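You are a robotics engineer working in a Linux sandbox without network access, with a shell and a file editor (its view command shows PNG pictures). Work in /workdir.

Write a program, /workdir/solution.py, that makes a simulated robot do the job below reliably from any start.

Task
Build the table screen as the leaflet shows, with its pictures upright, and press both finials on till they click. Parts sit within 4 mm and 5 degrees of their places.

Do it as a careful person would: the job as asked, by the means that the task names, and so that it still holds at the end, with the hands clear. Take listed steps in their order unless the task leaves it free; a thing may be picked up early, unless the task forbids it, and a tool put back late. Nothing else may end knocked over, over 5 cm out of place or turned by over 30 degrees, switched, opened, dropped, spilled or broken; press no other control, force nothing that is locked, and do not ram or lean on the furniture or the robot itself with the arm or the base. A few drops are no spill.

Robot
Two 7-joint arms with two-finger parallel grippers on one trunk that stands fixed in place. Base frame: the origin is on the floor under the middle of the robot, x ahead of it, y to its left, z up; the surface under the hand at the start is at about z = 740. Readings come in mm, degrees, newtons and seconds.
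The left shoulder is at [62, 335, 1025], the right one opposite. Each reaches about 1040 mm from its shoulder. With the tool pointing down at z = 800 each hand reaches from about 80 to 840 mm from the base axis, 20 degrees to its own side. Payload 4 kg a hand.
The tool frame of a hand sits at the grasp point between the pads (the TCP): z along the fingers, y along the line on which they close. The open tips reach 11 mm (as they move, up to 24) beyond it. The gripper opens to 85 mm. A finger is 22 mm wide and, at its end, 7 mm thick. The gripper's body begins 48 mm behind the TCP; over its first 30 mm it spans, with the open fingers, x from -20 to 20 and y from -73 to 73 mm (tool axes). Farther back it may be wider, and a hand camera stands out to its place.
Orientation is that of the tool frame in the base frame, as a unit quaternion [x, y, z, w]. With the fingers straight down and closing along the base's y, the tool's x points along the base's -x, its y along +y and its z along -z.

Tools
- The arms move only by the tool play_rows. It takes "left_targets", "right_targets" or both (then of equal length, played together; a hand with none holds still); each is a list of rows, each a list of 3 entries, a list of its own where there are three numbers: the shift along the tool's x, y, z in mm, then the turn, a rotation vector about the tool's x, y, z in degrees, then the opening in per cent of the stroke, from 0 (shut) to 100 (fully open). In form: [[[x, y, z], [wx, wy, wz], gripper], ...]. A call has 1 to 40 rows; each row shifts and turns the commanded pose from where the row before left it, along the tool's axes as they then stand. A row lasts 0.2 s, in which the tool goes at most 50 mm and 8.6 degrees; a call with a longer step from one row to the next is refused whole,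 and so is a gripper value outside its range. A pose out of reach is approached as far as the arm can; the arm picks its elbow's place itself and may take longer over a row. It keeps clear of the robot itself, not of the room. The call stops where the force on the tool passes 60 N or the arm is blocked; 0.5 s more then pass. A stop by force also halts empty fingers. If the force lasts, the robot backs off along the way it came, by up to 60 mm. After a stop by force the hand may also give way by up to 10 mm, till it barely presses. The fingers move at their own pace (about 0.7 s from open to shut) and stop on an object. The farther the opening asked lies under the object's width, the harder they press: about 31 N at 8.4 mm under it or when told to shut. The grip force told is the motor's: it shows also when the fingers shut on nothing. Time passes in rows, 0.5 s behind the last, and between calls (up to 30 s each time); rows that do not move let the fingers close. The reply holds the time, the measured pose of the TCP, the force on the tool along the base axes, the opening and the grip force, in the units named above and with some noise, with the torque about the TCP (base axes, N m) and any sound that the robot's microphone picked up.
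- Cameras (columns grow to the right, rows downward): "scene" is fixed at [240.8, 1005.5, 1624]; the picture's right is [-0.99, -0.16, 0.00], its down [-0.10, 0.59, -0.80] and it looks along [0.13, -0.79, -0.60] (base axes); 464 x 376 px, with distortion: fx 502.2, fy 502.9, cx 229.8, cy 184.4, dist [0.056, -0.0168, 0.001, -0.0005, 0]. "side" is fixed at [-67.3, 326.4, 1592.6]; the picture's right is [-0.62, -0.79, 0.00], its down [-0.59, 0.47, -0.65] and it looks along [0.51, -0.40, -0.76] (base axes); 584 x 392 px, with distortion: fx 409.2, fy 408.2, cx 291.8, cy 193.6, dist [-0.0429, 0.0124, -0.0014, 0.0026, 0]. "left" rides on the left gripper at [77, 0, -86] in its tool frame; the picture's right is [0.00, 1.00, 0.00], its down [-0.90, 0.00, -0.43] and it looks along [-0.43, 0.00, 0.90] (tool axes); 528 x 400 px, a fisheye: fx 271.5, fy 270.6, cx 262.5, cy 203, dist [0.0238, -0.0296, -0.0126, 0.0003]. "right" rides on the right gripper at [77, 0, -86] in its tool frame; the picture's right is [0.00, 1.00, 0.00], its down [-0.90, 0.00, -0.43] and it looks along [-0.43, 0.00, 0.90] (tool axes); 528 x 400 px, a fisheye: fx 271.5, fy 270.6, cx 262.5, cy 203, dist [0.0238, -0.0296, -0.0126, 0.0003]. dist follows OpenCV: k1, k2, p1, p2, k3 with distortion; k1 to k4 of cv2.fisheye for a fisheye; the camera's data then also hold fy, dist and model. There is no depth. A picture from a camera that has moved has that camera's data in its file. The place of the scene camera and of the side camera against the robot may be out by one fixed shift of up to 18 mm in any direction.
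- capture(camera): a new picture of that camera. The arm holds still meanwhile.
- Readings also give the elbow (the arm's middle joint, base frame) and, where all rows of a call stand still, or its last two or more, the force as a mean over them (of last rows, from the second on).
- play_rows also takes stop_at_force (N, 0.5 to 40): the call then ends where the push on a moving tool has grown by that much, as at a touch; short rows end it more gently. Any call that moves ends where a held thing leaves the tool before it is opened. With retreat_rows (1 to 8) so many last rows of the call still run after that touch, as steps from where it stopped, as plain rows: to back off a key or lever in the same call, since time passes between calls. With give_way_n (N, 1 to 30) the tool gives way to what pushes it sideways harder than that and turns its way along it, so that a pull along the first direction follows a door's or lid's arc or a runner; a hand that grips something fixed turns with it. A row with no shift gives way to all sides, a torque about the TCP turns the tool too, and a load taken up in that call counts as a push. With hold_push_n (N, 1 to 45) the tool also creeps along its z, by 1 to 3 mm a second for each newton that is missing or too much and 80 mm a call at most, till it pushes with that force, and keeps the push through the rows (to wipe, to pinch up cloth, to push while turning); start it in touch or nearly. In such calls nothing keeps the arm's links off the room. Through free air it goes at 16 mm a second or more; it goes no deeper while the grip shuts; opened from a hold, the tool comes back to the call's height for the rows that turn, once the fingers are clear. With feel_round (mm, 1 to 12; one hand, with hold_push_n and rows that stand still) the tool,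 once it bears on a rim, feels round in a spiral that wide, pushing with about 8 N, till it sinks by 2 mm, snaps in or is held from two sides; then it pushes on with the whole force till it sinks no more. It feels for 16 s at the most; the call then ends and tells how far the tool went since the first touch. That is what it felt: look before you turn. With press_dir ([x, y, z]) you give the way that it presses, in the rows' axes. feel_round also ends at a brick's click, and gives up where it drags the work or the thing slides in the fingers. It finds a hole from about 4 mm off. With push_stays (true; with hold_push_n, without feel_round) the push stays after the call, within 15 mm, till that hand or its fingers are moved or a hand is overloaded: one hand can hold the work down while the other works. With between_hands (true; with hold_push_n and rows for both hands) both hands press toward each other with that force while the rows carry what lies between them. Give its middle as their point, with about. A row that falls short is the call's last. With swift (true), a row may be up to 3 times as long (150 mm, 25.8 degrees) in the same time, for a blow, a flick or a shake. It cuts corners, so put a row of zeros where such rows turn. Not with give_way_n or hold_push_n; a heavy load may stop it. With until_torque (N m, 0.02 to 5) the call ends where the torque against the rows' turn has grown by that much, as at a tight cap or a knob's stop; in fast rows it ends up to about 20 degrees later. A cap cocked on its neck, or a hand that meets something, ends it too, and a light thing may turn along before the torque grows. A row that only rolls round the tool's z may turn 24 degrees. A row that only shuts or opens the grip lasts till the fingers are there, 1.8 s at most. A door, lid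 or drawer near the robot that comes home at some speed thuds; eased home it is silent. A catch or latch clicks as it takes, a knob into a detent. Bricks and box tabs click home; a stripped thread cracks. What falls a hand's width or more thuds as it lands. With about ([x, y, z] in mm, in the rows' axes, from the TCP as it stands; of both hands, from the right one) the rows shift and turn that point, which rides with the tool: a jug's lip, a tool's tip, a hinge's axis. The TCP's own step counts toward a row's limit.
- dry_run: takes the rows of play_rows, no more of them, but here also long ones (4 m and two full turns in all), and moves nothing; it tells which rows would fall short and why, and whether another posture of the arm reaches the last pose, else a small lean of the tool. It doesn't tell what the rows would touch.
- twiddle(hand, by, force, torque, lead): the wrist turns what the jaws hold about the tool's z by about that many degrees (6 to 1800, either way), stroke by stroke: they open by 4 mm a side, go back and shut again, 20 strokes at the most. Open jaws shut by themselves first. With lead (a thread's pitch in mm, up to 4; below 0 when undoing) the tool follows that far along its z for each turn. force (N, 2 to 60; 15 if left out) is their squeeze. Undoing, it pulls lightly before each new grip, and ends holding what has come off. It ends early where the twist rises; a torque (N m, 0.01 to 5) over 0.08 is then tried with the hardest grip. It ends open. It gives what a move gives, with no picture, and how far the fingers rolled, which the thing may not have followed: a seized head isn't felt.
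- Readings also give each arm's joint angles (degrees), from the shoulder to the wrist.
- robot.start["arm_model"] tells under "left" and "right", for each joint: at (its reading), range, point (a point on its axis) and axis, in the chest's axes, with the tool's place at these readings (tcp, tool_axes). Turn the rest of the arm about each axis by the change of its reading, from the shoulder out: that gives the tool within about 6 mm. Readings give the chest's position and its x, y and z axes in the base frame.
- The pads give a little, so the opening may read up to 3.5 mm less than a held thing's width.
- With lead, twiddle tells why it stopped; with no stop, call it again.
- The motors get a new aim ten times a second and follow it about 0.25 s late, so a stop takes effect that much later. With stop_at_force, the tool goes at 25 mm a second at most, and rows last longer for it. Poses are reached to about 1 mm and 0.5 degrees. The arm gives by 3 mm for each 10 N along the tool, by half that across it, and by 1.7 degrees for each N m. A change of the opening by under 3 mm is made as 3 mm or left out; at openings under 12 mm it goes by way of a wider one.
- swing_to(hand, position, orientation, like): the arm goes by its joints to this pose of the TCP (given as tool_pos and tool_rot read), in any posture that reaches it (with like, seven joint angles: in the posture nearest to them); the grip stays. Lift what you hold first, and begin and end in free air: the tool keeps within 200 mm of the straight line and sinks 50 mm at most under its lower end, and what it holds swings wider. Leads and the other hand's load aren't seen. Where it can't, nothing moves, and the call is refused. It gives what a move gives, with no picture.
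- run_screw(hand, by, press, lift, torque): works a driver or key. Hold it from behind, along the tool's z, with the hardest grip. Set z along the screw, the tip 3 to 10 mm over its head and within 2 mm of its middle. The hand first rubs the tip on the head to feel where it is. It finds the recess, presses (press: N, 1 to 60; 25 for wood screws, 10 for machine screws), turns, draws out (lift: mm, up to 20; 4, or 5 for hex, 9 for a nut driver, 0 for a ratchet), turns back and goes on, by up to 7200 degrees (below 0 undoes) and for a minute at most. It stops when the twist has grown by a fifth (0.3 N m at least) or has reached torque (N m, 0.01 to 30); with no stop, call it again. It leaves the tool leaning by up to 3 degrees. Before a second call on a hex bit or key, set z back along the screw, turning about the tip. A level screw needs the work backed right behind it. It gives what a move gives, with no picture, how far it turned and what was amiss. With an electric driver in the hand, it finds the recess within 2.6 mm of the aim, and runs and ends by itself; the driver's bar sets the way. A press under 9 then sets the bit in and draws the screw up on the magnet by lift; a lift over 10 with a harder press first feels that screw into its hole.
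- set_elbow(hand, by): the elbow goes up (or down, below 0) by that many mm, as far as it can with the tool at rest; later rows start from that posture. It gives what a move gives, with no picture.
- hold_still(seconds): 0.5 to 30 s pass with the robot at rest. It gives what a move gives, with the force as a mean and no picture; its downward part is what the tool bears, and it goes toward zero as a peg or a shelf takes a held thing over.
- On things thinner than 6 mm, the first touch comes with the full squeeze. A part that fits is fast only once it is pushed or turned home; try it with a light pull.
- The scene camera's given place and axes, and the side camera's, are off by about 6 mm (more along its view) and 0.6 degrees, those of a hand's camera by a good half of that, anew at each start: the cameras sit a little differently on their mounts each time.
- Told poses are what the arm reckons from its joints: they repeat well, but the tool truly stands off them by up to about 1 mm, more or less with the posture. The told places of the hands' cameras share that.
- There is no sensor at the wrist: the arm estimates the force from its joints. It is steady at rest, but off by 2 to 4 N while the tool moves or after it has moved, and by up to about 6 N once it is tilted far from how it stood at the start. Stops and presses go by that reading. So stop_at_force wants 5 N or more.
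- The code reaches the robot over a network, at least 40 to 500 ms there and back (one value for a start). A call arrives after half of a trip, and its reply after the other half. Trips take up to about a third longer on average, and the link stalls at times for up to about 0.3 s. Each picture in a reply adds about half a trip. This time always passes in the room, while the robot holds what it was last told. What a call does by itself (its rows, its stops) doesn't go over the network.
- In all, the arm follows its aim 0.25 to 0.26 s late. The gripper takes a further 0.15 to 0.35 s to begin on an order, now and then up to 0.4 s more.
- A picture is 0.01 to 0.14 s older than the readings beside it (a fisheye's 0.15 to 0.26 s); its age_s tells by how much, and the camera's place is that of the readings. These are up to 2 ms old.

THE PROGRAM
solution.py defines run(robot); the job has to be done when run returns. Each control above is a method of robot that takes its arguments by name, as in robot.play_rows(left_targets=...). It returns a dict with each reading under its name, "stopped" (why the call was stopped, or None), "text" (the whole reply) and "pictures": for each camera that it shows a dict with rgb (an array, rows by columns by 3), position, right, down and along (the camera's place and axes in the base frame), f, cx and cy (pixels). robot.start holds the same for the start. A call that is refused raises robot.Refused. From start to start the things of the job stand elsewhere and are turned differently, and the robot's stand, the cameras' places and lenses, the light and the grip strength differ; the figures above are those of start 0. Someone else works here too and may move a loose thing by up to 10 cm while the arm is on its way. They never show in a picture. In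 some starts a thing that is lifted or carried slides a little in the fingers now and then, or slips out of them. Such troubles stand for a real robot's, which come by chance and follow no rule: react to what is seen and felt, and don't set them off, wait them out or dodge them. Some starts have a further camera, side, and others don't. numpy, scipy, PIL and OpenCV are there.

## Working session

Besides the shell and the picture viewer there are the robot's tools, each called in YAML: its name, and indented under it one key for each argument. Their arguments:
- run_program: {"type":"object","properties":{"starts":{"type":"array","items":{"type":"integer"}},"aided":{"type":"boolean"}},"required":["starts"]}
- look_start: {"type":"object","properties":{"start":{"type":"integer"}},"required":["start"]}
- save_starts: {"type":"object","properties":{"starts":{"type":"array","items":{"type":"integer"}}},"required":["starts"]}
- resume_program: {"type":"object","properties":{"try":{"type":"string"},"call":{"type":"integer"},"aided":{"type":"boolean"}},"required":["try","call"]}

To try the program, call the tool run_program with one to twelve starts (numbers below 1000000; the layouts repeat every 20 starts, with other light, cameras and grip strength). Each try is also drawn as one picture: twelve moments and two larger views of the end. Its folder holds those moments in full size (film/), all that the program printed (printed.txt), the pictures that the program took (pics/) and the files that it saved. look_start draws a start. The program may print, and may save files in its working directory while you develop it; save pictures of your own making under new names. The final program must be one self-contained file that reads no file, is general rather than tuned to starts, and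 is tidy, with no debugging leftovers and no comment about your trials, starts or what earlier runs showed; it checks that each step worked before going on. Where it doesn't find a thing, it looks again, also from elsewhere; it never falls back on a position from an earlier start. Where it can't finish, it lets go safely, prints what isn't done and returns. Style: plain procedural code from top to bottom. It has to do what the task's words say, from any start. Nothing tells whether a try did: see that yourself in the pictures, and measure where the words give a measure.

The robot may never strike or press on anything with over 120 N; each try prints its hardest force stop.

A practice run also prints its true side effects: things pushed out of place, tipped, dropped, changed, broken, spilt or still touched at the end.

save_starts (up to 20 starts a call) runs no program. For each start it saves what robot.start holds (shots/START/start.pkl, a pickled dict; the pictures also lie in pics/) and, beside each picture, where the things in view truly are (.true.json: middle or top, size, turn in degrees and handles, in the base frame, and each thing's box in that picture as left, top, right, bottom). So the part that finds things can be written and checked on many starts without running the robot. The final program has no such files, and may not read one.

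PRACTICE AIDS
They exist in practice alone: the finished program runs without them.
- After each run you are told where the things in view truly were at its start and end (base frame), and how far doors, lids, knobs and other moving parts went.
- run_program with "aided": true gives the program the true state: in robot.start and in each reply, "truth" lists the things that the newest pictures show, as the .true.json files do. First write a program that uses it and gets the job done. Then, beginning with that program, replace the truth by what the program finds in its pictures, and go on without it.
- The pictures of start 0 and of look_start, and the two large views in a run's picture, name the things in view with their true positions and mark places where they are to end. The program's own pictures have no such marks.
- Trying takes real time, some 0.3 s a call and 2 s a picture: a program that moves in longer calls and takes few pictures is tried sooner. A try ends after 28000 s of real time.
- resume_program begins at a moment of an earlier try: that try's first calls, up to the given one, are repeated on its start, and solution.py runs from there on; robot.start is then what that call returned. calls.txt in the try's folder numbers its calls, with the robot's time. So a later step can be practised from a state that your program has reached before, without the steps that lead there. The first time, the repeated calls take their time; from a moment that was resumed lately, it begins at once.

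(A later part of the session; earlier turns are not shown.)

```bash
cd /workdir; cat src/d_finding.py
```

```text
# ---------------------------------------------------------------- finding things

MAIN_STUFF = {"post board": FELT, "panel board": FELT, "leaflet": PAPER, "finial": BRASS,
              "narrow panel": ENAMEL, "plum panel": ENAMEL}
WHOLE_TABLE = (170, 900), (-720, 720)
BACK_OF_TABLE = (480, 1100), (-600, 600)
ON_TABLE = np.array([8, 8, 0, 0, 0, 5.0])
MATCH = 0.38
SURE_MATCH = 0.52
CLOSE_MATCH = 0.7
chance = np.random.default_rng(0)


def grid(xs, ys, height):
    x, y = np.meshgrid(xs, ys)
    return np.dstack([x, y, np.full(x.shape, float(height))])


def learn_table_looks(view):
    pixels = project(view, grid(np.arange(350, 650, 8), np.arange(-450, 550, 8), TABLE))
    looks = sample(view["looks"], pixels)[in_picture(view, pixels) & (pixels[..., 1] < 235)]
    low, high = np.percentile(looks[:, 2], [55, 90])
    arms[view["hand"]]["table looks"] = np.median(looks[(looks[:, 2] > low) & (looks[:, 2] < high)], axis=0)


def likeness(view, stuff):
    """For each pixel, from 0 to 1, how much it looks like this stuff."""
    _, red, yellow = (view["looks"] - arms[view["hand"]]["table looks"]).transpose(2, 0, 1)
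    bright = view["looks"][..., 0] - np.percentile(view["looks"][:235, :, 0], 60)
    grey = np.minimum(-0.8 * yellow - 0.2, 2.5 - 1.5 * abs(red))
    level = {WOOD: red - 0.9, BRASS: (yellow - 0.7 * red - 1.7) / 1.5, FELT: np.minimum(grey, -1.2 * bright - 0.3),
             PAPER: np.minimum(grey, bright + 2), ENAMEL: np.maximum(-red - 0.9, -yellow - 3.5)}[stuff]
    return np.clip(level, 0, 1).astype(np.float32)


def find_wall(view):
    """The wall begins where the table's colour ends on the right."""
    ys = np.arange(-900, -380, 4)
    pixels = project(view, grid(np.arange(400, 600, 10), ys, TABLE))
    seen = in_picture(view, pixels).all(1)
    ys, yellow = ys[seen], np.median(sample(view["looks"], pixels)[seen, :, 2], axis=1)
    rise = yellow[6:] - yellow[:-6]
    return thing("wall", shift(0, ys[rise.argmax() + 3 if rise.max() > 0.6 else 0], TABLE))


def unhidden(view, items):
    """The pixels in which neither the gripper nor one of the items shows."""
    rows, columns = view["rgb"].shape[:2]
    pixels = grid(np.arange(1.5, columns, 4), np.arange(1.5, rows, 4), 0)[..., :2]
    owner = cast(view["pose"][:3, 3], to_rays(view, pixels.reshape(-1, 2)), items + [view["gripper"]])[2]
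    free = cv2.erode((owner < 0).reshape(pixels.shape[:2]).astype(np.float32), np.ones((2, 2)))
    return cv2.resize(free, (columns, rows))


def unexplained(kind, views):
    """For each view: how much each pixel looks like this kind of thing, and whether nothing known is there."""
    known = [item for item in scene if item["kind"] not in ("table", *(RACKS if kind not in RACKS else ()))]
    return [(view, likeness(view, MAIN_STUFF.get(kind, WOOD)), unhidden(view, known)) for view in views]


def coloured(kind, stuff):
    return np.isin(stuff, [ENAMEL, BRASS] if kind.endswith("panel") else [MAIN_STUFF.get(kind, WOOD), DARK])


def top_view(kind, rest, cell):
    """Points over and around a resting thing, with weights: above zero where its main stuff should show."""
    form = SHAPES[kind]
    pose = shift(*-carry(rest, form["middle"])[:2], -carry(rest, form["corners"])[:, 2].min()) @ rest
    span = np.arange(-form["radius"] - 4 * cell, form["radius"] + 4 * cell, cell / 2)
    points, eye = grid(span, span, 0), 1e5 * UP
    distance, stuff, _ = (a.reshape(points.shape[:2]) for a in cast(eye, unit(points.reshape(-1, 3) - eye), [thing(kind, pose)]))
    inside = coloured(kind, stuff)
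    away, nearest = distance_transform_edt(~inside, return_indices=True)
    points[..., 2] = (eye[2] - distance)[tuple(nearest)]
    inside &= points[..., 2] < 110
    around = (away > 1) & (away < 6) & (points[..., 2] < 110)
    return pose, points[inside | around], (inside / inside.sum() - 0.7 * around / around.sum())[inside | around]


def search(kind, views, area, count):
    """The poses in which a resting thing of this kind would best explain colours that nothing known explains."""
    cell = np.clip(SHAPES[kind]["radius"] / 28, 2, 10)
    xs, ys = (np.arange(*limits, cell) for limits in (BACK_OF_TABLE if kind == "leaflet" else area))
    images = unexplained(kind, views)

    @lru_cache(maxsize=None)
    def evidence(level):
        points, total, weight = grid(xs, ys, TABLE + BOARD / 2 + level * 2.5 * cell), 0.0, 0.1
        for view, like, free in images:
            pixels = project(view, points)
            trust = sample(free, pixels) * in_picture(view, pixels) * (
                400 / np.linalg.norm(points - view["pose"][:3, 3], axis=-1)) ** 2
            total, weight = total + trust * sample(like, pixels), weight + trust
        return (total / weight).astype(np.float32)

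    peaks = []
    for rest in RESTS.get(kind, [turn()]):
        pose, points, weights = top_view(kind, rest, cell)
        levels, half = np.round(points[:, 2] / (2.5 * cell)), int(np.linalg.norm(points[:, :2], axis=1).max() / cell) + 1
        for yaw in range(0, 360, 20 if kind == "finial" else 5):
            columns, rows = (np.round(carry(turn(z=yaw), points)[:, :2] / cell).astype(int) + half).T
            score = 0.0
            for level in np.unique(levels):
                kernel = np.zeros((2 * half + 1,) * 2, np.float32)
                np.add.at(kernel, (rows, columns), weights * (levels == level))
                score = score + cv2.filter2D(evidence(level), -1, kernel, borderType=cv2.BORDER_CONSTANT)
            row, column = np.unravel_index(score.argmax(), score.shape)
            peaks.append((score.max(), shift(xs[column], ys[row], TABLE) @ turn(z=yaw) @ pose))
    return [laid_down(kind, pose) for pose in best_distinct(kind, [peak for peak in peaks if peak[0] > 0.15], count)]


def best_distinct(kind, peaks, count):
    """Of some (score, pose), the poses with the best scores that are not much alike."""
    peaks, chosen = sorted(peaks, key=lambda peak: -peak[0]), []
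    for score, pose in peaks:
        item = thing(kind, pose)
        if score > 0.6 * peaks[0][0] and len(chosen) < count and all(
                np.any(np.array(gap(likest(item, other), other)) > (30, 25)) for other in chosen):
            chosen.append(pose)
    return chosen


def skin(kind):
    """Points spread evenly over a part's coloured faces, from its middle, and the axis along which each one faces."""
    form, points, normals = SHAPES[kind], [], []
    span = np.arange(-20, 21) * np.sqrt(form["half"] @ np.roll(form["half"], 1) / 25)
    for normal in np.vstack([np.eye(3), -np.eye(3)]):
        eye, across = form["middle"] + 1e5 * normal, frame(form["middle"], normal, np.roll(normal, 1))
        rays = unit(carry(across, grid(span, span, 0).reshape(-1, 3)) - eye)
        distance, stuff, _ = cast(eye, rays, [thing(kind, np.eye(4))])
        points += list((eye + rays * distance[:, None])[coloured(kind, stuff)] - form["middle"])
        normals += [normal] * (len(points) - len(normals))
    return np.array(points), np.array(normals)


def search_freely(kind, views, area, count):
    """The same as search for a part that may stand or lean anyhow: poses drawn by chance are improved step by step."""
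    images = [(view, free * (like - 0.45)) for view, like, free in unexplained(kind, views)]
    points, normals = skin(kind)

    def gain(spots, facing=None):
        total = -1.0 * (spots[..., 2] < TABLE - 2)
        for view, image in images:
            pixels, towards = project(view, spots), (view["pose"][:3, 3] - spots) / 200
            size = 1 if facing is None else np.maximum(0, (facing * unit(towards)).sum(-1)) / (towards ** 2).sum(-1)
            total += size * in_picture(view, pixels) * sample(image, pixels)
        return total

    spots = chance.uniform(*np.array([*area, (TABLE, TABLE + 220)]).T, (600, 600, 3))
    spots = spots.reshape(-1, 3)[np.argsort(-gain(spots).ravel())[:50]]
    turns = np.tile(np.eye(3), (len(spots), 1, 1))
    for spread in np.geomspace(1, 0.03, 16):
        steps = chance.normal(size=(len(spots), 40, 6)) * spread * np.minimum(1, np.arange(40))[:, None]
        spots = spots[:, None] + steps[..., :3] * SHAPES[kind]["radius"] / 4
        turns = turns[:, None] @ Rotation.from_rotvec(1.5 * steps[..., 3:].reshape(-1, 3)).as_matrix().reshape(-1, 40, 3, 3)
        across = turns.reshape(-1, 3, 3).transpose(0, 2, 1)
        gains = gain(points @ across + spots.reshape(-1, 1, 3), normals @ across).sum(1).reshape(-1, 40)
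        gains, spots, turns = (values[np.arange(len(gains)), gains.argmax(1)] for values in (gains, spots, turns))
    poses = [frame(spot, axes[:, 2], axes[:, 1]) @ shift(*-SHAPES[kind]["middle"]) for spot, axes in zip(spots, turns)]
    return best_distinct(kind, zip(gains, poses), count)


def laid_down(kind, pose):
    """A pose on the table, or on a board if the thing's middle is over one."""
    middle = np.r_[carry(pose, SHAPES[kind]["middle"])[:2], TABLE + 1]
    on_board = kind in RESTS and any(distance_to(item, middle) < 0 for item in scene if item["kind"] in RACKS)
    return shift(z=BOARD * on_board) @ pose


def looseness(item, may_tilt=True):
    """A pivot in the item's middle and how far the item may be from its supposed pose."""
    if not may_tilt:
        return shift(*middle_of(item)), ON_TABLE
    pivot = item["pose"] @ shift(*item["shape"]["middle"])
    return pivot, np.array([3, 3, 3, 8, 8, 0] if item["kind"] == "finial" else [4, 4, 4, 3, 6, 6.0])


def nearest_views(views, point, count=5):
    seeing = [view for view in views if in_picture(view, project(view, point))]
    return sorted(seeing, key=lambda view: np.linalg.norm(view["pose"][:3, 3] - point))[:count]


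def tilts_to_try(kind, views, pose):
    """Whether a thing is fitted as level as it is supposed to be, free to tilt, or both."""
    if kind not in RESTS or len(views) == 1:
        return [False]
    rests = any(np.allclose(abs(pose[2, :3]), abs(rest[2, :3]), atol=0.002) for rest in RESTS[kind] + [turn()])
    return [False, True] if rests else [True]


def best_match(kind, views, guesses, riders=()):
    """Fits a thing, with the parts that ride on it, from each guess. Gives the best, or None if it is poor.

    A part is taken to have tilted or risen from its guess only if that fits clearly better."""
    best, best_share = None, MATCH if kind in RESTS or kind == "base" else 0.25
    for pose, may_tilt in ((pose, tilt) for pose in guesses for tilt in tilts_to_try(kind, views, pose)):
        item = thing(kind, pose)
        items = [item] + [thing(part, pose @ seat) for part, seat in riders]
        near = nearest_views(views, middle_of(item))
        if near:
            shares = fit(near, items, scene, [(items, *looseness(item, may_tilt))])
            item["share"] = (shares[0] + np.mean(shares[1:] or shares)) / 2 - 0.07 * may_tilt
            if kind == "finial" and abs(item["pose"][2, 2]) < 0.95:
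                item["pose"] = frame(item["pose"][:3, 3], item["pose"][:3, 2], np.cross(UP, item["pose"][:3, 2]))
            if kind == "middle rail" and abs(item["pose"][2, 2]) < 0.7:
                item["share"] -= 0.08
            if item["share"] > best_share and not any(
                    distance_to(other, middle_of(item)) < 0 for other in scene if other["kind"] in ("base", *RESTS)):
                best, best_share = item, item["share"]
    return best


def best_of(views, item, guesses, freedom):
    """Fits a part from each guess and leaves it at the best; poses near the first guess are favoured.
    Gives the share met."""
    results, middle = [], shift(*item["shape"]["middle"])
    for pose in guesses:
        item["pose"] = pose
        share = fit(views, [item], scene + [view["gripper"] for view in views], [([item], *freedom)], ((8, 5, 3), (3, 2)))[0]
        distance, angle = gap(guesses[0] @ middle, item["pose"] @ middle)
        results.append((share - min(0.1, 0.004 * distance) - min(0.18, 0.01 * angle), share, item["pose"]))
    _, share, item["pose"] = max(results, key=lambda result: result[0])
    return share


def fingertips(views):
    return [{"shape": fingertip_shape(view["width"]), "pose": view["gripper"]["pose"], "view": view} for view in views]


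def find_fingertips(views):
    """A first idea of how a camera sits on its hand: the shift at which the dark fingertips stand out best."""
    view, arm = views[0], arms[views[0]["hand"]]
    edges = outline(view, fingertips(views)[0], [])
    brightness = np.max([one["looks"][..., 0] for one in views], axis=0)
    shifts = np.array(list(product(range(-14, 15), range(-14, 15), range(-20, 21, 2))), float)
    first, second = (sample(brightness, to_pixels(view, carry(arm["fingers"], edges["points"] + side * edges["sideways"])
                                                  - shifts[:, None])) for side in (-0.7, 0.7))
    arm["lens"] = shift(*shifts[np.clip((second - first) * edges["change"][:, 0], -3, 3).sum(1).argmax()])
    arm["fingers"] = inverse(arm["lens"]) @ arm["fingers"]
    for view in views:
        corrected(view)


def calibrate(views):
    """Finds how each camera truly sits on its hand, from the fingertips and from things seen from several sides."""
    marks, tips = [item for item in scene if item["kind"] in ("base", *RACKS)], fingertips(views)
    freedoms = [([item], None, ON_TABLE + [0, 0, 1, 0, 0, 0]) for item in marks]
    freedoms += [([view], None, [0.4, 0.4, 0.4, 0.04, 0.04, 0.04]) for view in views]
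    for hand in HANDS:
        freedoms += [([view for view in views if view["hand"] == hand], None, [4, 4, 4, 0.5, 0.5, 0.5])]
        freedoms += [([tip for tip in tips if tip["view"]["hand"] == hand], None, [0.2, 0.2, 0.2, 0, 0, 0])]
    freedoms += [([tip], None, [0.2, 0.2, 0.2, 0, 0, 0]) for tip in tips]
    fit(views, marks + tips, scene, freedoms, ((14, 9, 6, 4), (4, 3, 2), (2, 2)))
    for hand, arm in arms.items():
        own = [tip for tip in tips if tip["view"]["hand"] == hand]
        arm["lens"] = nudge(np.mean([step_between(tip["view"]["told"], tip["view"]["pose"]) for tip in own], axis=0))
        arm["fingers"] = nudge(np.mean([step_between(tip["view"]["pose"], tip["pose"]) for tip in own], axis=0))
    for view in views:
        corrected(view)
    for item in marks:
        item["pose"][2, 3] = TABLE


def of_kind(kind):
    return [item for item in scene if item["kind"] == kind]


def the_base():
    return of_kind("base")[0]


def holder():
    return next((hand for hand in HANDS if arms[hand]["held"]), None)


def seated():
    return [item for item in scene if "seat" in item]


def set_base(pose):
    """Stands the base level on the table, with its parts in their seats."""
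    the_base()["pose"] = shift(*pose[:2, 3], TABLE) @ turn(z=heading(pose[:3, 0]))
    for part in seated():
        part["pose"] = the_base()["pose"] @ part["seat"]


def find_base(views, area):
    """Finds the base anew, with the parts that are on it. Tells whether it could."""
    old, parts = the_base(), seated()
    before = scene[:]
    scene[:] = things_about(old, *parts)
    guesses = [likest(thing("base", pose), old["pose"]) for pose in search("base", views, area, 2)]
    found = best_match("base", views, [old["pose"]] + guesses + [pose @ turn(z=180) for pose in guesses if parts],
                       [(part["kind"], part["seat"]) for part in parts])
    scene[:] = before
    if found:
        set_base(found["pose"])
    return found is not None


def sits_in(views, item, seat):
    """Whether the pictures show this part home in its seat; if so it counts as seated from now on."""
    place = the_base()["pose"] @ seat
    share = best_of(views, item, [shift(z=up) @ place for up in range(0, 50, 7)], (place, [0.2, 0.2, 3, 0.05, 1.5, 0.1]))
    step, least = step_between(place, item["pose"]), SURE_MATCH if item["kind"] in ("middle rail", "plum panel") else MATCH
    if share < least or not -6 < step[2] < 3 or np.linalg.norm(step[:2]) > 3 or np.linalg.norm(step[3:5]) > 4:
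        return False
    item["seat"], item["pose"] = seat, place
    return True


def find_loose(kind, views, guesses, area):
    """The best fit of a loose part: as guessed, resting somewhere in the area or, failing that, in any pose there."""
    found = best_match(kind, views, guesses + search(kind, views, area, 5))
    if found and found["share"] > CLOSE_MATCH:
        return found
    leaning = best_match(kind, views, search_freely(kind, views, area, 10))
    return max(filter(None, (found, leaning)), key=lambda item: item["share"], default=None)


def number_missing(kind):
    return sum(part == kind for part, _ in SEATS) - len(of_kind(kind))


def find_parts(views, places):
    """Adds the loose parts to the scene: first those that are in their supposed (kind, pose), then the others."""
    kinds = "post", "plum panel", "narrow panel", "brace", "top rail", "middle rail", "finial"
    guesses = {kind: [pose for part, pose in places if part == kind] for kind in kinds}
    for kind in kinds:
        for pose in guesses[kind]:
            item = number_missing(kind) and best_match(kind, views, [pose])
            if item and item["share"] > SURE_MATCH:
                scene.append(item)
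    for kind in kinds:
        for _ in range(number_missing(kind)):
            item = find_loose(kind, views, guesses[kind], WHOLE_TABLE)
            if item:
                scene.append(item)


def survey(robot, lean=0):
    """Looks the table over with the free hands and finds all things anew; with a part in hand, the base alone."""
    wall, views = of_kind("wall")[0], []
    for hand in HANDS:
        if where(hand)[2, 3] < 1030 or arms[hand]["held"]:
            park(robot, hand)
    unseen = thing("unseen things", shift(z=TABLE))
    scene.append(unseen)
    try:
        for hand, side in SIDE.items():
            if arms[hand]["held"]:
                continue
            set_opening(robot, hand, 85.0)
            for x, y, yaw in ((470, 130, 0), (470, 430, 0), (520, 110, 180), (520, 420, 180)):
                y = max(side * y, wall["pose"][1, 3] + 170)
                poses = [tool_at(x + lean, y, 1060, yaw + side * (lean + extra)) for extra in (0, 25, 50)]
                reach(robot, hand, next((pose for pose in poses if reachable(hand, [pose], scene)), poses[0]))
                views += look(robot, hand)
    finally:
        scene[:] = things_about(unseen)
    if holder() is None:
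        recognise(views)
    elif not find_base(views, WHOLE_TABLE):
        raise Trouble("the base is not to be seen")


def recognise(views):
    old = scene[:]
    first_time = not of_kind("base")
    scene[:] = [item for item in old if item["kind"] in ("table", "wall", "mast", "base") or "seat" in item]
    if first_time:
        for hand in HANDS:
            find_fingertips([view for view in views if view["hand"] == hand])
        scene.extend(thing("base", pose) for pose in search("base", views, WHOLE_TABLE, 1))
        calibrate(views)
    if not of_kind("base") or not find_base(views, WHOLE_TABLE):
        scene[:] = old
        raise Trouble("the base is not to be seen")
    slots = []
    for kind in ("leaflet", *RACKS):
        riders = [rider for rider in RACKS.get(kind, ()) if any(
            item["kind"] == rider[0] and "seat" not in item for item in old) or first_time]
        guesses = [item["pose"] for item in old if item["kind"] == kind] + search(kind, views, WHOLE_TABLE, 5)
        item = best_match(kind, views, guesses, riders)
        if item:
            scene.append(item)
            slots += [(part, item["pose"] @ slot) for part, slot in RACKS.get(kind, ())]
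    slots += [(item["kind"], item["pose"]) for item in old if item["kind"] in RESTS and "seat" not in item]
    if first_time:
        calibrate(views)
    else:
        kind, seat = SEATS[len(seated())]
        item = thing(kind, the_base()["pose"] @ seat)
        if (kind != "finial" or clicked()) and sits_in(nearest_views(views, middle_of(item)), item, seat):
            scene.append(item)
        else:
            slots.append((kind, the_base()["pose"] @ seat))
    find_parts(views, slots)
```

```bash
cd /workdir; cat src/e_grasping.py
```

```text
# ---------------------------------------------------------------- taking hold

X, Y, Z = np.eye(3)
LEANS = (0, 8, -8, 16, -16, 30, -30)
WIDE_LEANS = (0, 15, -15, 30, -30)
# Places to hold each part: a point in it, the line on which the fingers close, the ways they may come from,
# the width there, how far the fingertips pass the point, and how the hand may lean about the closing line.
HOLDS = {
    "brace": [((-6, 0, 36), Y, [-Z], 10, (12,), LEANS + (60, -60, 90)), ((4.5, 0, 8), X, [Y, -Y], 45, (3,), (0,)),
              ((4, 0, 6), Y, [X, -X], 10, (4,), WIDE_LEANS)],
    "post": [((0, 0, 146), line, [-Z], 20, (14,), LEANS) for line in (X, Y)]
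    + [((0, 0, z), line, [way, -way], 20, (7, 4), WIDE_LEANS) for z in (100, 60) for line, way in ((X, Y), (Y, X))],
    "narrow panel": [((0, 0, 30), Y, [-Z], 6, (6, 1), LEANS)] + [((x, 0, 20), Z, [Y, -Y], 40, (1.5,), (0,)) for x in (45, -45)],
    "middle rail": [((x, 0, 7), Y, [-Z], 16.5, (4.5, 2.5), LEANS) for x in (0, 15, -15, 35, -35, 55, -55)]
    + [((x, 0, 7), Z, [Y, -Y], 14, (6,), (0,)) for x in (48, -48)],
    "plum panel": [((x, 0, 90), Y, [-Z], 6, (14,), LEANS) for x in (0, 45, -45)],
    "top rail": [((x, 0, 6), Y, [-Z], 22, (3.5, 1.5), LEANS) for x in (0, 25, -25, 55, -55)]
    + [((x, 0, 6), Z, [Y, -Y], 12, (7, 3), WIDE_LEANS[:3]) for x in (64, -64, 85, -85)],
    "finial": [((0, 0, z), Y, [X], 18, (7, 5), WIDE_LEANS) for z in (18, 15.5)] + [((0, 0, 12), Y, [-Z], 18, (9,), (0,))],
}
STAND_OFF = 65.0
failed_holds = []
failed_seatings = {hand: [] for hand in HANDS}


def count_near(pose, poses):
    return sum(np.all(np.array(gap(pose, one)) < (3, 10)) for one in poses)


@lru_cache(maxsize=None)
def grasps(kind):
    """All the ways to hold a part, the best first: the tool's pose in the part, and the width held."""
    found = []
    for rank, (point, closing, ways, width, bites, leans) in enumerate(HOLDS[kind]):
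        for way, lean, bite, side in product(ways, leans, bites, SIDES):
            along = carry(turn(*closing * lean), way)
            pose = frame(point + along * (bite - tip_reach(width)), along, side * closing)
            if clearance(hand_at(pose, width + 12), [thing(kind, np.eye(4))]) > 2:
                cost = 3 * rank + (leans.index(lean) + 1) // 2 + bites.index(bite) + 0.5 * (pose[2, 0] < -0.5)
                found.append({"cost": cost, "pose": pose, "width": width, "point": np.array(point, float), "rough": False})
    return sorted(found, key=lambda grasp: grasp["cost"])


def pinches(item):
    """Rough holds from above, the best first. They only serve to lift a part out of a tight spot."""
    found, others, half = [], things_about(item), item["shape"]["half"]
    points, lengthwise = carry(item["pose"], item["shape"]["points"]), heading(item["pose"][:3, half.argmax()])
    for yaw, aside, lean in product(range(0, 180, 15), (0, 0.25, -0.25, 0.5, -0.5), (0, 10, -10, 20, -20, 35, -35)):
        tool = tool_at(*middle_of(item), lengthwise + yaw, lean) @ shift(aside * half.max())
        between = carry(inverse(tool), points)
        between = between[abs(between[:, 0]) < 11]
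        if not len(between):
            continue
        first, second = (between[side * between[:, 1] > (side * between[:, 1]).max() - 0.7].mean(0) for side in SIDES)
        width, skew = np.ptp(between[:, 1]), np.linalg.norm(unit(second - first)[::2])
        if width > 70 or skew > 0.4 or max(abs(first[0]), abs(second[0])) > 9.5:
            continue
        for bite in (7, 5, 3):
            pose = tool @ shift(0, (first[1] + second[1]) / 2, max(first[2], second[2]) + bite - tip_reach(width))
            room = clearance(hand_at(pose, width + 8), others)
            if room > 0.8 and clearance(hand_at(pose, width + 8), [item]) > 2:
                cost = 10 * skew + 8 * abs(aside) + abs(lean) / 10 - bite - 2 * min(room, 4)
                found += [{"cost": cost, "pose": inverse(item["pose"]) @ pose @ same, "width": width,
                           "point": item["shape"]["middle"], "rough": True} for same in HALF_TURNS]
    return sorted(found, key=lambda grasp: grasp["cost"])


def present_grasp(hand):
    return {"pose": inverse(arms[hand]["grip"]), "width": arms[hand]["width"], "rough": False}


def grasp_pose(item, grasp):
    """The tool's pose for a grasp of a part as it lies, with the fingers closing on a level line."""
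    pose = item["pose"] @ grasp["pose"]
    point, closing = carry(item["pose"], grasp["point"]), pose[:3, 1]
    if abs(closing[2]) > 0.4:
        return pose
    levelling = turn(*np.degrees(np.cross(closing, unit(closing * [1, 1, 0]))))
    return shift(*point) @ levelling @ shift(*-point) @ pose


def way_in(pose):
    return [pose @ shift(z=-back) for back in (0, 12, 25, 45, STAND_OFF)]


def open_above(pose, width, others):
    """Whether the hand can come straight down to a pose."""
    return all(clearance(hand_at(shift(z=up) @ pose, width), others) > 4.5 for up in range(0, 240, 30))


def room_to_take(hand, item, grasp):
    """The opening with which the hand can get at a part in this way and how awkward that is, or None."""
    pose, others = grasp_pose(item, grasp), things_about(item)
    if pose[2, 2] > -0.5 or clearance(hand_at(pose, grasp["width"]), others) < 0.8:
        return None
    failures = sum(count_near(pose @ same, failed_holds) for same in HALF_TURNS)
    for spare in (16, 10, 6):
        opening, above = grasp["width"] + spare, [way_in(pose)[-1], shift(z=55) @ pose]
        if all(clearance(hand_at(one, opening), others) > 1.2 for one in way_in(pose)):
            effort = strain(hand, [above[0], pose, above[1]], others) + (16 - spare) / 4 + 6 * failures
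            return (opening, effort) if effort < np.inf and all(open_above(one, opening, others) for one in above) else None
    return None


def hands_for(item):
    return HANDS if middle_of(item)[1] > 0 else HANDS[::-1]


def around(item, margin):
    return [(value - margin, value + margin) for value in middle_of(item)[:2]]


def find_again(item, find):
    """Puts a loose part where find() has it. Tells how far it is from where it was supposed to be; infinite if lost."""
    supposed = item["pose"]
    scene[:] = things_about(item)
    found = find()
    scene.append(item)
    if not found:
        return np.inf, np.inf
    item["pose"] = found["pose"] if item["kind"] == "finial" else likest(found, supposed)
    return gap(*(pose @ shift(*item["shape"]["middle"]) for pose in (supposed, item["pose"])))


def look_closely(robot, hand, item):
    views = look(robot, hand)
    return find_again(item, lambda: best_match(item["kind"], views, [item["pose"]]))


def tell_apart(item, views):
    """The best fit of a part near where it was, with all the ways round tried that look nearly the same."""
    kind, middle = item["kind"], shift(*item["shape"]["middle"])
    found = find_loose(kind, views, [item["pose"]], around(item, 130))
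    return found and best_match(kind, views, [found["pose"] @ middle @ other @ inverse(middle)
                                              for other in NEARLY_ALIKE.get(kind, [turn()])])


def viewpoints(item):
    """Hands with three poses each from which they see a loose part close below them."""
    middle, others = middle_of(item), things_about(item)
    for height, hand, yaw in product((75, 120, 190, 280), hands_for(item), (0, 45, -45, 90, -90, 135, -135, 180)):
        above = tool_at(*middle + height * UP, yaw)
        poses = [above, above @ shift(-77, 65), above @ shift(-77, -65)]
        eyes = [(pose @ inverse(arms[hand]["fingers"]))[:3, 3] for pose in poses]
        if (clearance_along(hand, poses + line(*poses[1:], 3), scene) > 20 and strain(hand, poses, others) < 4 and all(
                cast(eye, unit(middle - eye)[None], others)[0][0] > np.linalg.norm(middle - eye) - 10 for eye in eyes)):
            yield hand, poses


def look_around(robot, item):
    """Finds a loose part anew from three sides, with no trust in how it was thought to lie."""
    hand, poses = next(viewpoints(item), (None, None))
    if hand is None:
        return
    reach(robot, hand, poses[0], poses[1:])
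    views = []
    for pose in poses:
        go(robot, hand, pose)
        views += look(robot, hand)
    if find_again(item, lambda: tell_apart(item, views))[0] == np.inf:
        raise Trouble(f"the {item['kind']} is no longer where it was")


def let_go(robot, hand, opening=None, rise=0):
    """Opens a little, rises if asked to, and draws back along the fingers."""
    arm = arms[hand]
    arm["held"] = None
    set_opening(robot, hand, opening or min(85.0, arm["width"] + 12))
    go(robot, hand, shift(z=rise) @ aimed(hand), 4)
    move(robot, hand, aimed(hand) @ shift(z=-STAND_OFF), 8, stop_at_force=10)


def close_on(robot, hand, item, grasp, pose):
    """Goes in, shuts the fingers and checks the width that they hold."""
    arm, opening = arms[hand], arms[hand]["opening"]
    try:
        go(robot, hand, pose @ shift(z=-20), 8, stop_at_force=10)
        go(robot, hand, pose, 3, stop_at_force=8)
        set_opening(robot, hand, 0)
        if not (4 if grasp["rough"] else grasp["width"] - 3.5) < arm["width"] < grasp["width"] + 2.5:
            raise Trouble(f"the {hand} hand holds {arm['width']:.0f} mm, which is not the {item['kind']}")
    except Trouble:
        failed_holds.append(pose)
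        let_go(robot, hand, opening)
        raise
    arm["held"], arm["grip"], arm["first grip"] = item, inverse(grasp["pose"]), inverse(grasp["pose"])


def in_rack(item):
    return any(kind == item["kind"] and gap(item["pose"], board["pose"] @ slot)[0] < 10 and item["pose"][2, 2] > 0.99
               for board in scene for kind, slot in RACKS.get(board["kind"], ()))


def pick_up(robot, item, choose):
    """Takes a part with the hand and the grasp that choose() gives, chosen anew if it lies otherwise than thought."""
    kind = item["kind"]
    unsure = not in_rack(item)
    for _ in range(5):
        if unsure:
            look_around(robot, item)
        hand, grasp, opening = choose()
        pose = grasp_pose(item, grasp)
        set_opening(robot, hand, opening)
        failed_holds.append(pose)
        reach(robot, hand, way_in(pose)[-1], [pose, shift(z=55) @ pose])
        failed_holds.pop()
        racked = in_rack(item)
        distance, angle = look_closely(robot, hand, item)
        unsure = distance > 8 or angle > 15
        if unsure and racked:
            raise Trouble(f"the {kind} is no longer where it was")
        room = not unsure and room_to_take(hand, item, grasp)
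        if room:
            pose = grasp_pose(item, grasp)
            if room[0] < opening:
                set_opening(robot, hand, room[0])
            go(robot, hand, pose @ shift(z=10 - STAND_OFF), 10)
            close_on(robot, hand, item, grasp, pose)
            if move(robot, hand, shift(z=55) @ pose, 5, stop_at_force=20)["stopped"]:
                move(robot, hand, pose, 2, stop_at_force=6)
                let_go(robot, hand, opening)
                raise Trouble(f"the {kind} did not come up with the hand")
            return hand, grasp
    raise Trouble(f"the {kind} could not be made out")


def places_to_lay(hand):
    """Poses, the nearest first, in which the hand, pointing down, rests its part on a level spot with room around."""
    arm, others = arms[hand], things_about(arms[hand]["held"])
    spots = grid(np.arange(400, 660, 40), np.arange(-480, 500, 40), TABLE).reshape(-1, 3)
    for spot in spots[np.argsort(np.linalg.norm(spots - where(hand)[:3, 3], axis=1))]:
        for yaw in (0, 90, 180, -90):
            tool = tool_at(*spot, heading(-where(hand)[:3, 0]) + yaw)
            corners = carry(tool @ arm["grip"], arm["held"]["shape"]["points"][::4])
            ground = (corners[:, None] + grid((-30, 0, 30), (-30, 0, 30), 0).reshape(-1, 3)).reshape(-1, 3)
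            ground[:, 2], eye = TABLE, spot + 1e5 * UP
            heights = eye[2] - cast(eye, unit(ground - eye), others)[0]
            lowest = min(corners[:, 2].min() - 0.3, TABLE - tip_reach(arm["width"]) - 1)
            pose = shift(z=heights.max() - lowest) @ tool
            if (np.ptp(heights) < 1 and heights.max() < TABLE + BOARD + 1
                    and clearance(hand_at(pose, arm["width"] + 12), others) > 0.5
                    and open_above(shift(z=15) @ pose, arm["width"] + 12, others)
                    and reachable(hand, way_in(pose)[::-4], others)):
                yield pose


def lay_down(robot, hand, suits):
    """Lays the held part down, if possible at a place that suits."""
    item, grip = arms[hand]["held"], arms[hand]["grip"]
    held_at = item["pose"]
    places = list(islice(places_to_lay(hand), 40))
    if not places:
        raise Trouble(f"there is no room to lay the {item['kind']} down")
    for pose in places + places[:1]:
        item["pose"] = pose @ grip
        if suits():
            break
    item["pose"] = held_at
    reach(robot, hand, shift(z=45) @ pose, [pose])
    move(robot, hand, pose, 3, stop_at_force=8)
    let_go(robot, hand)
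```

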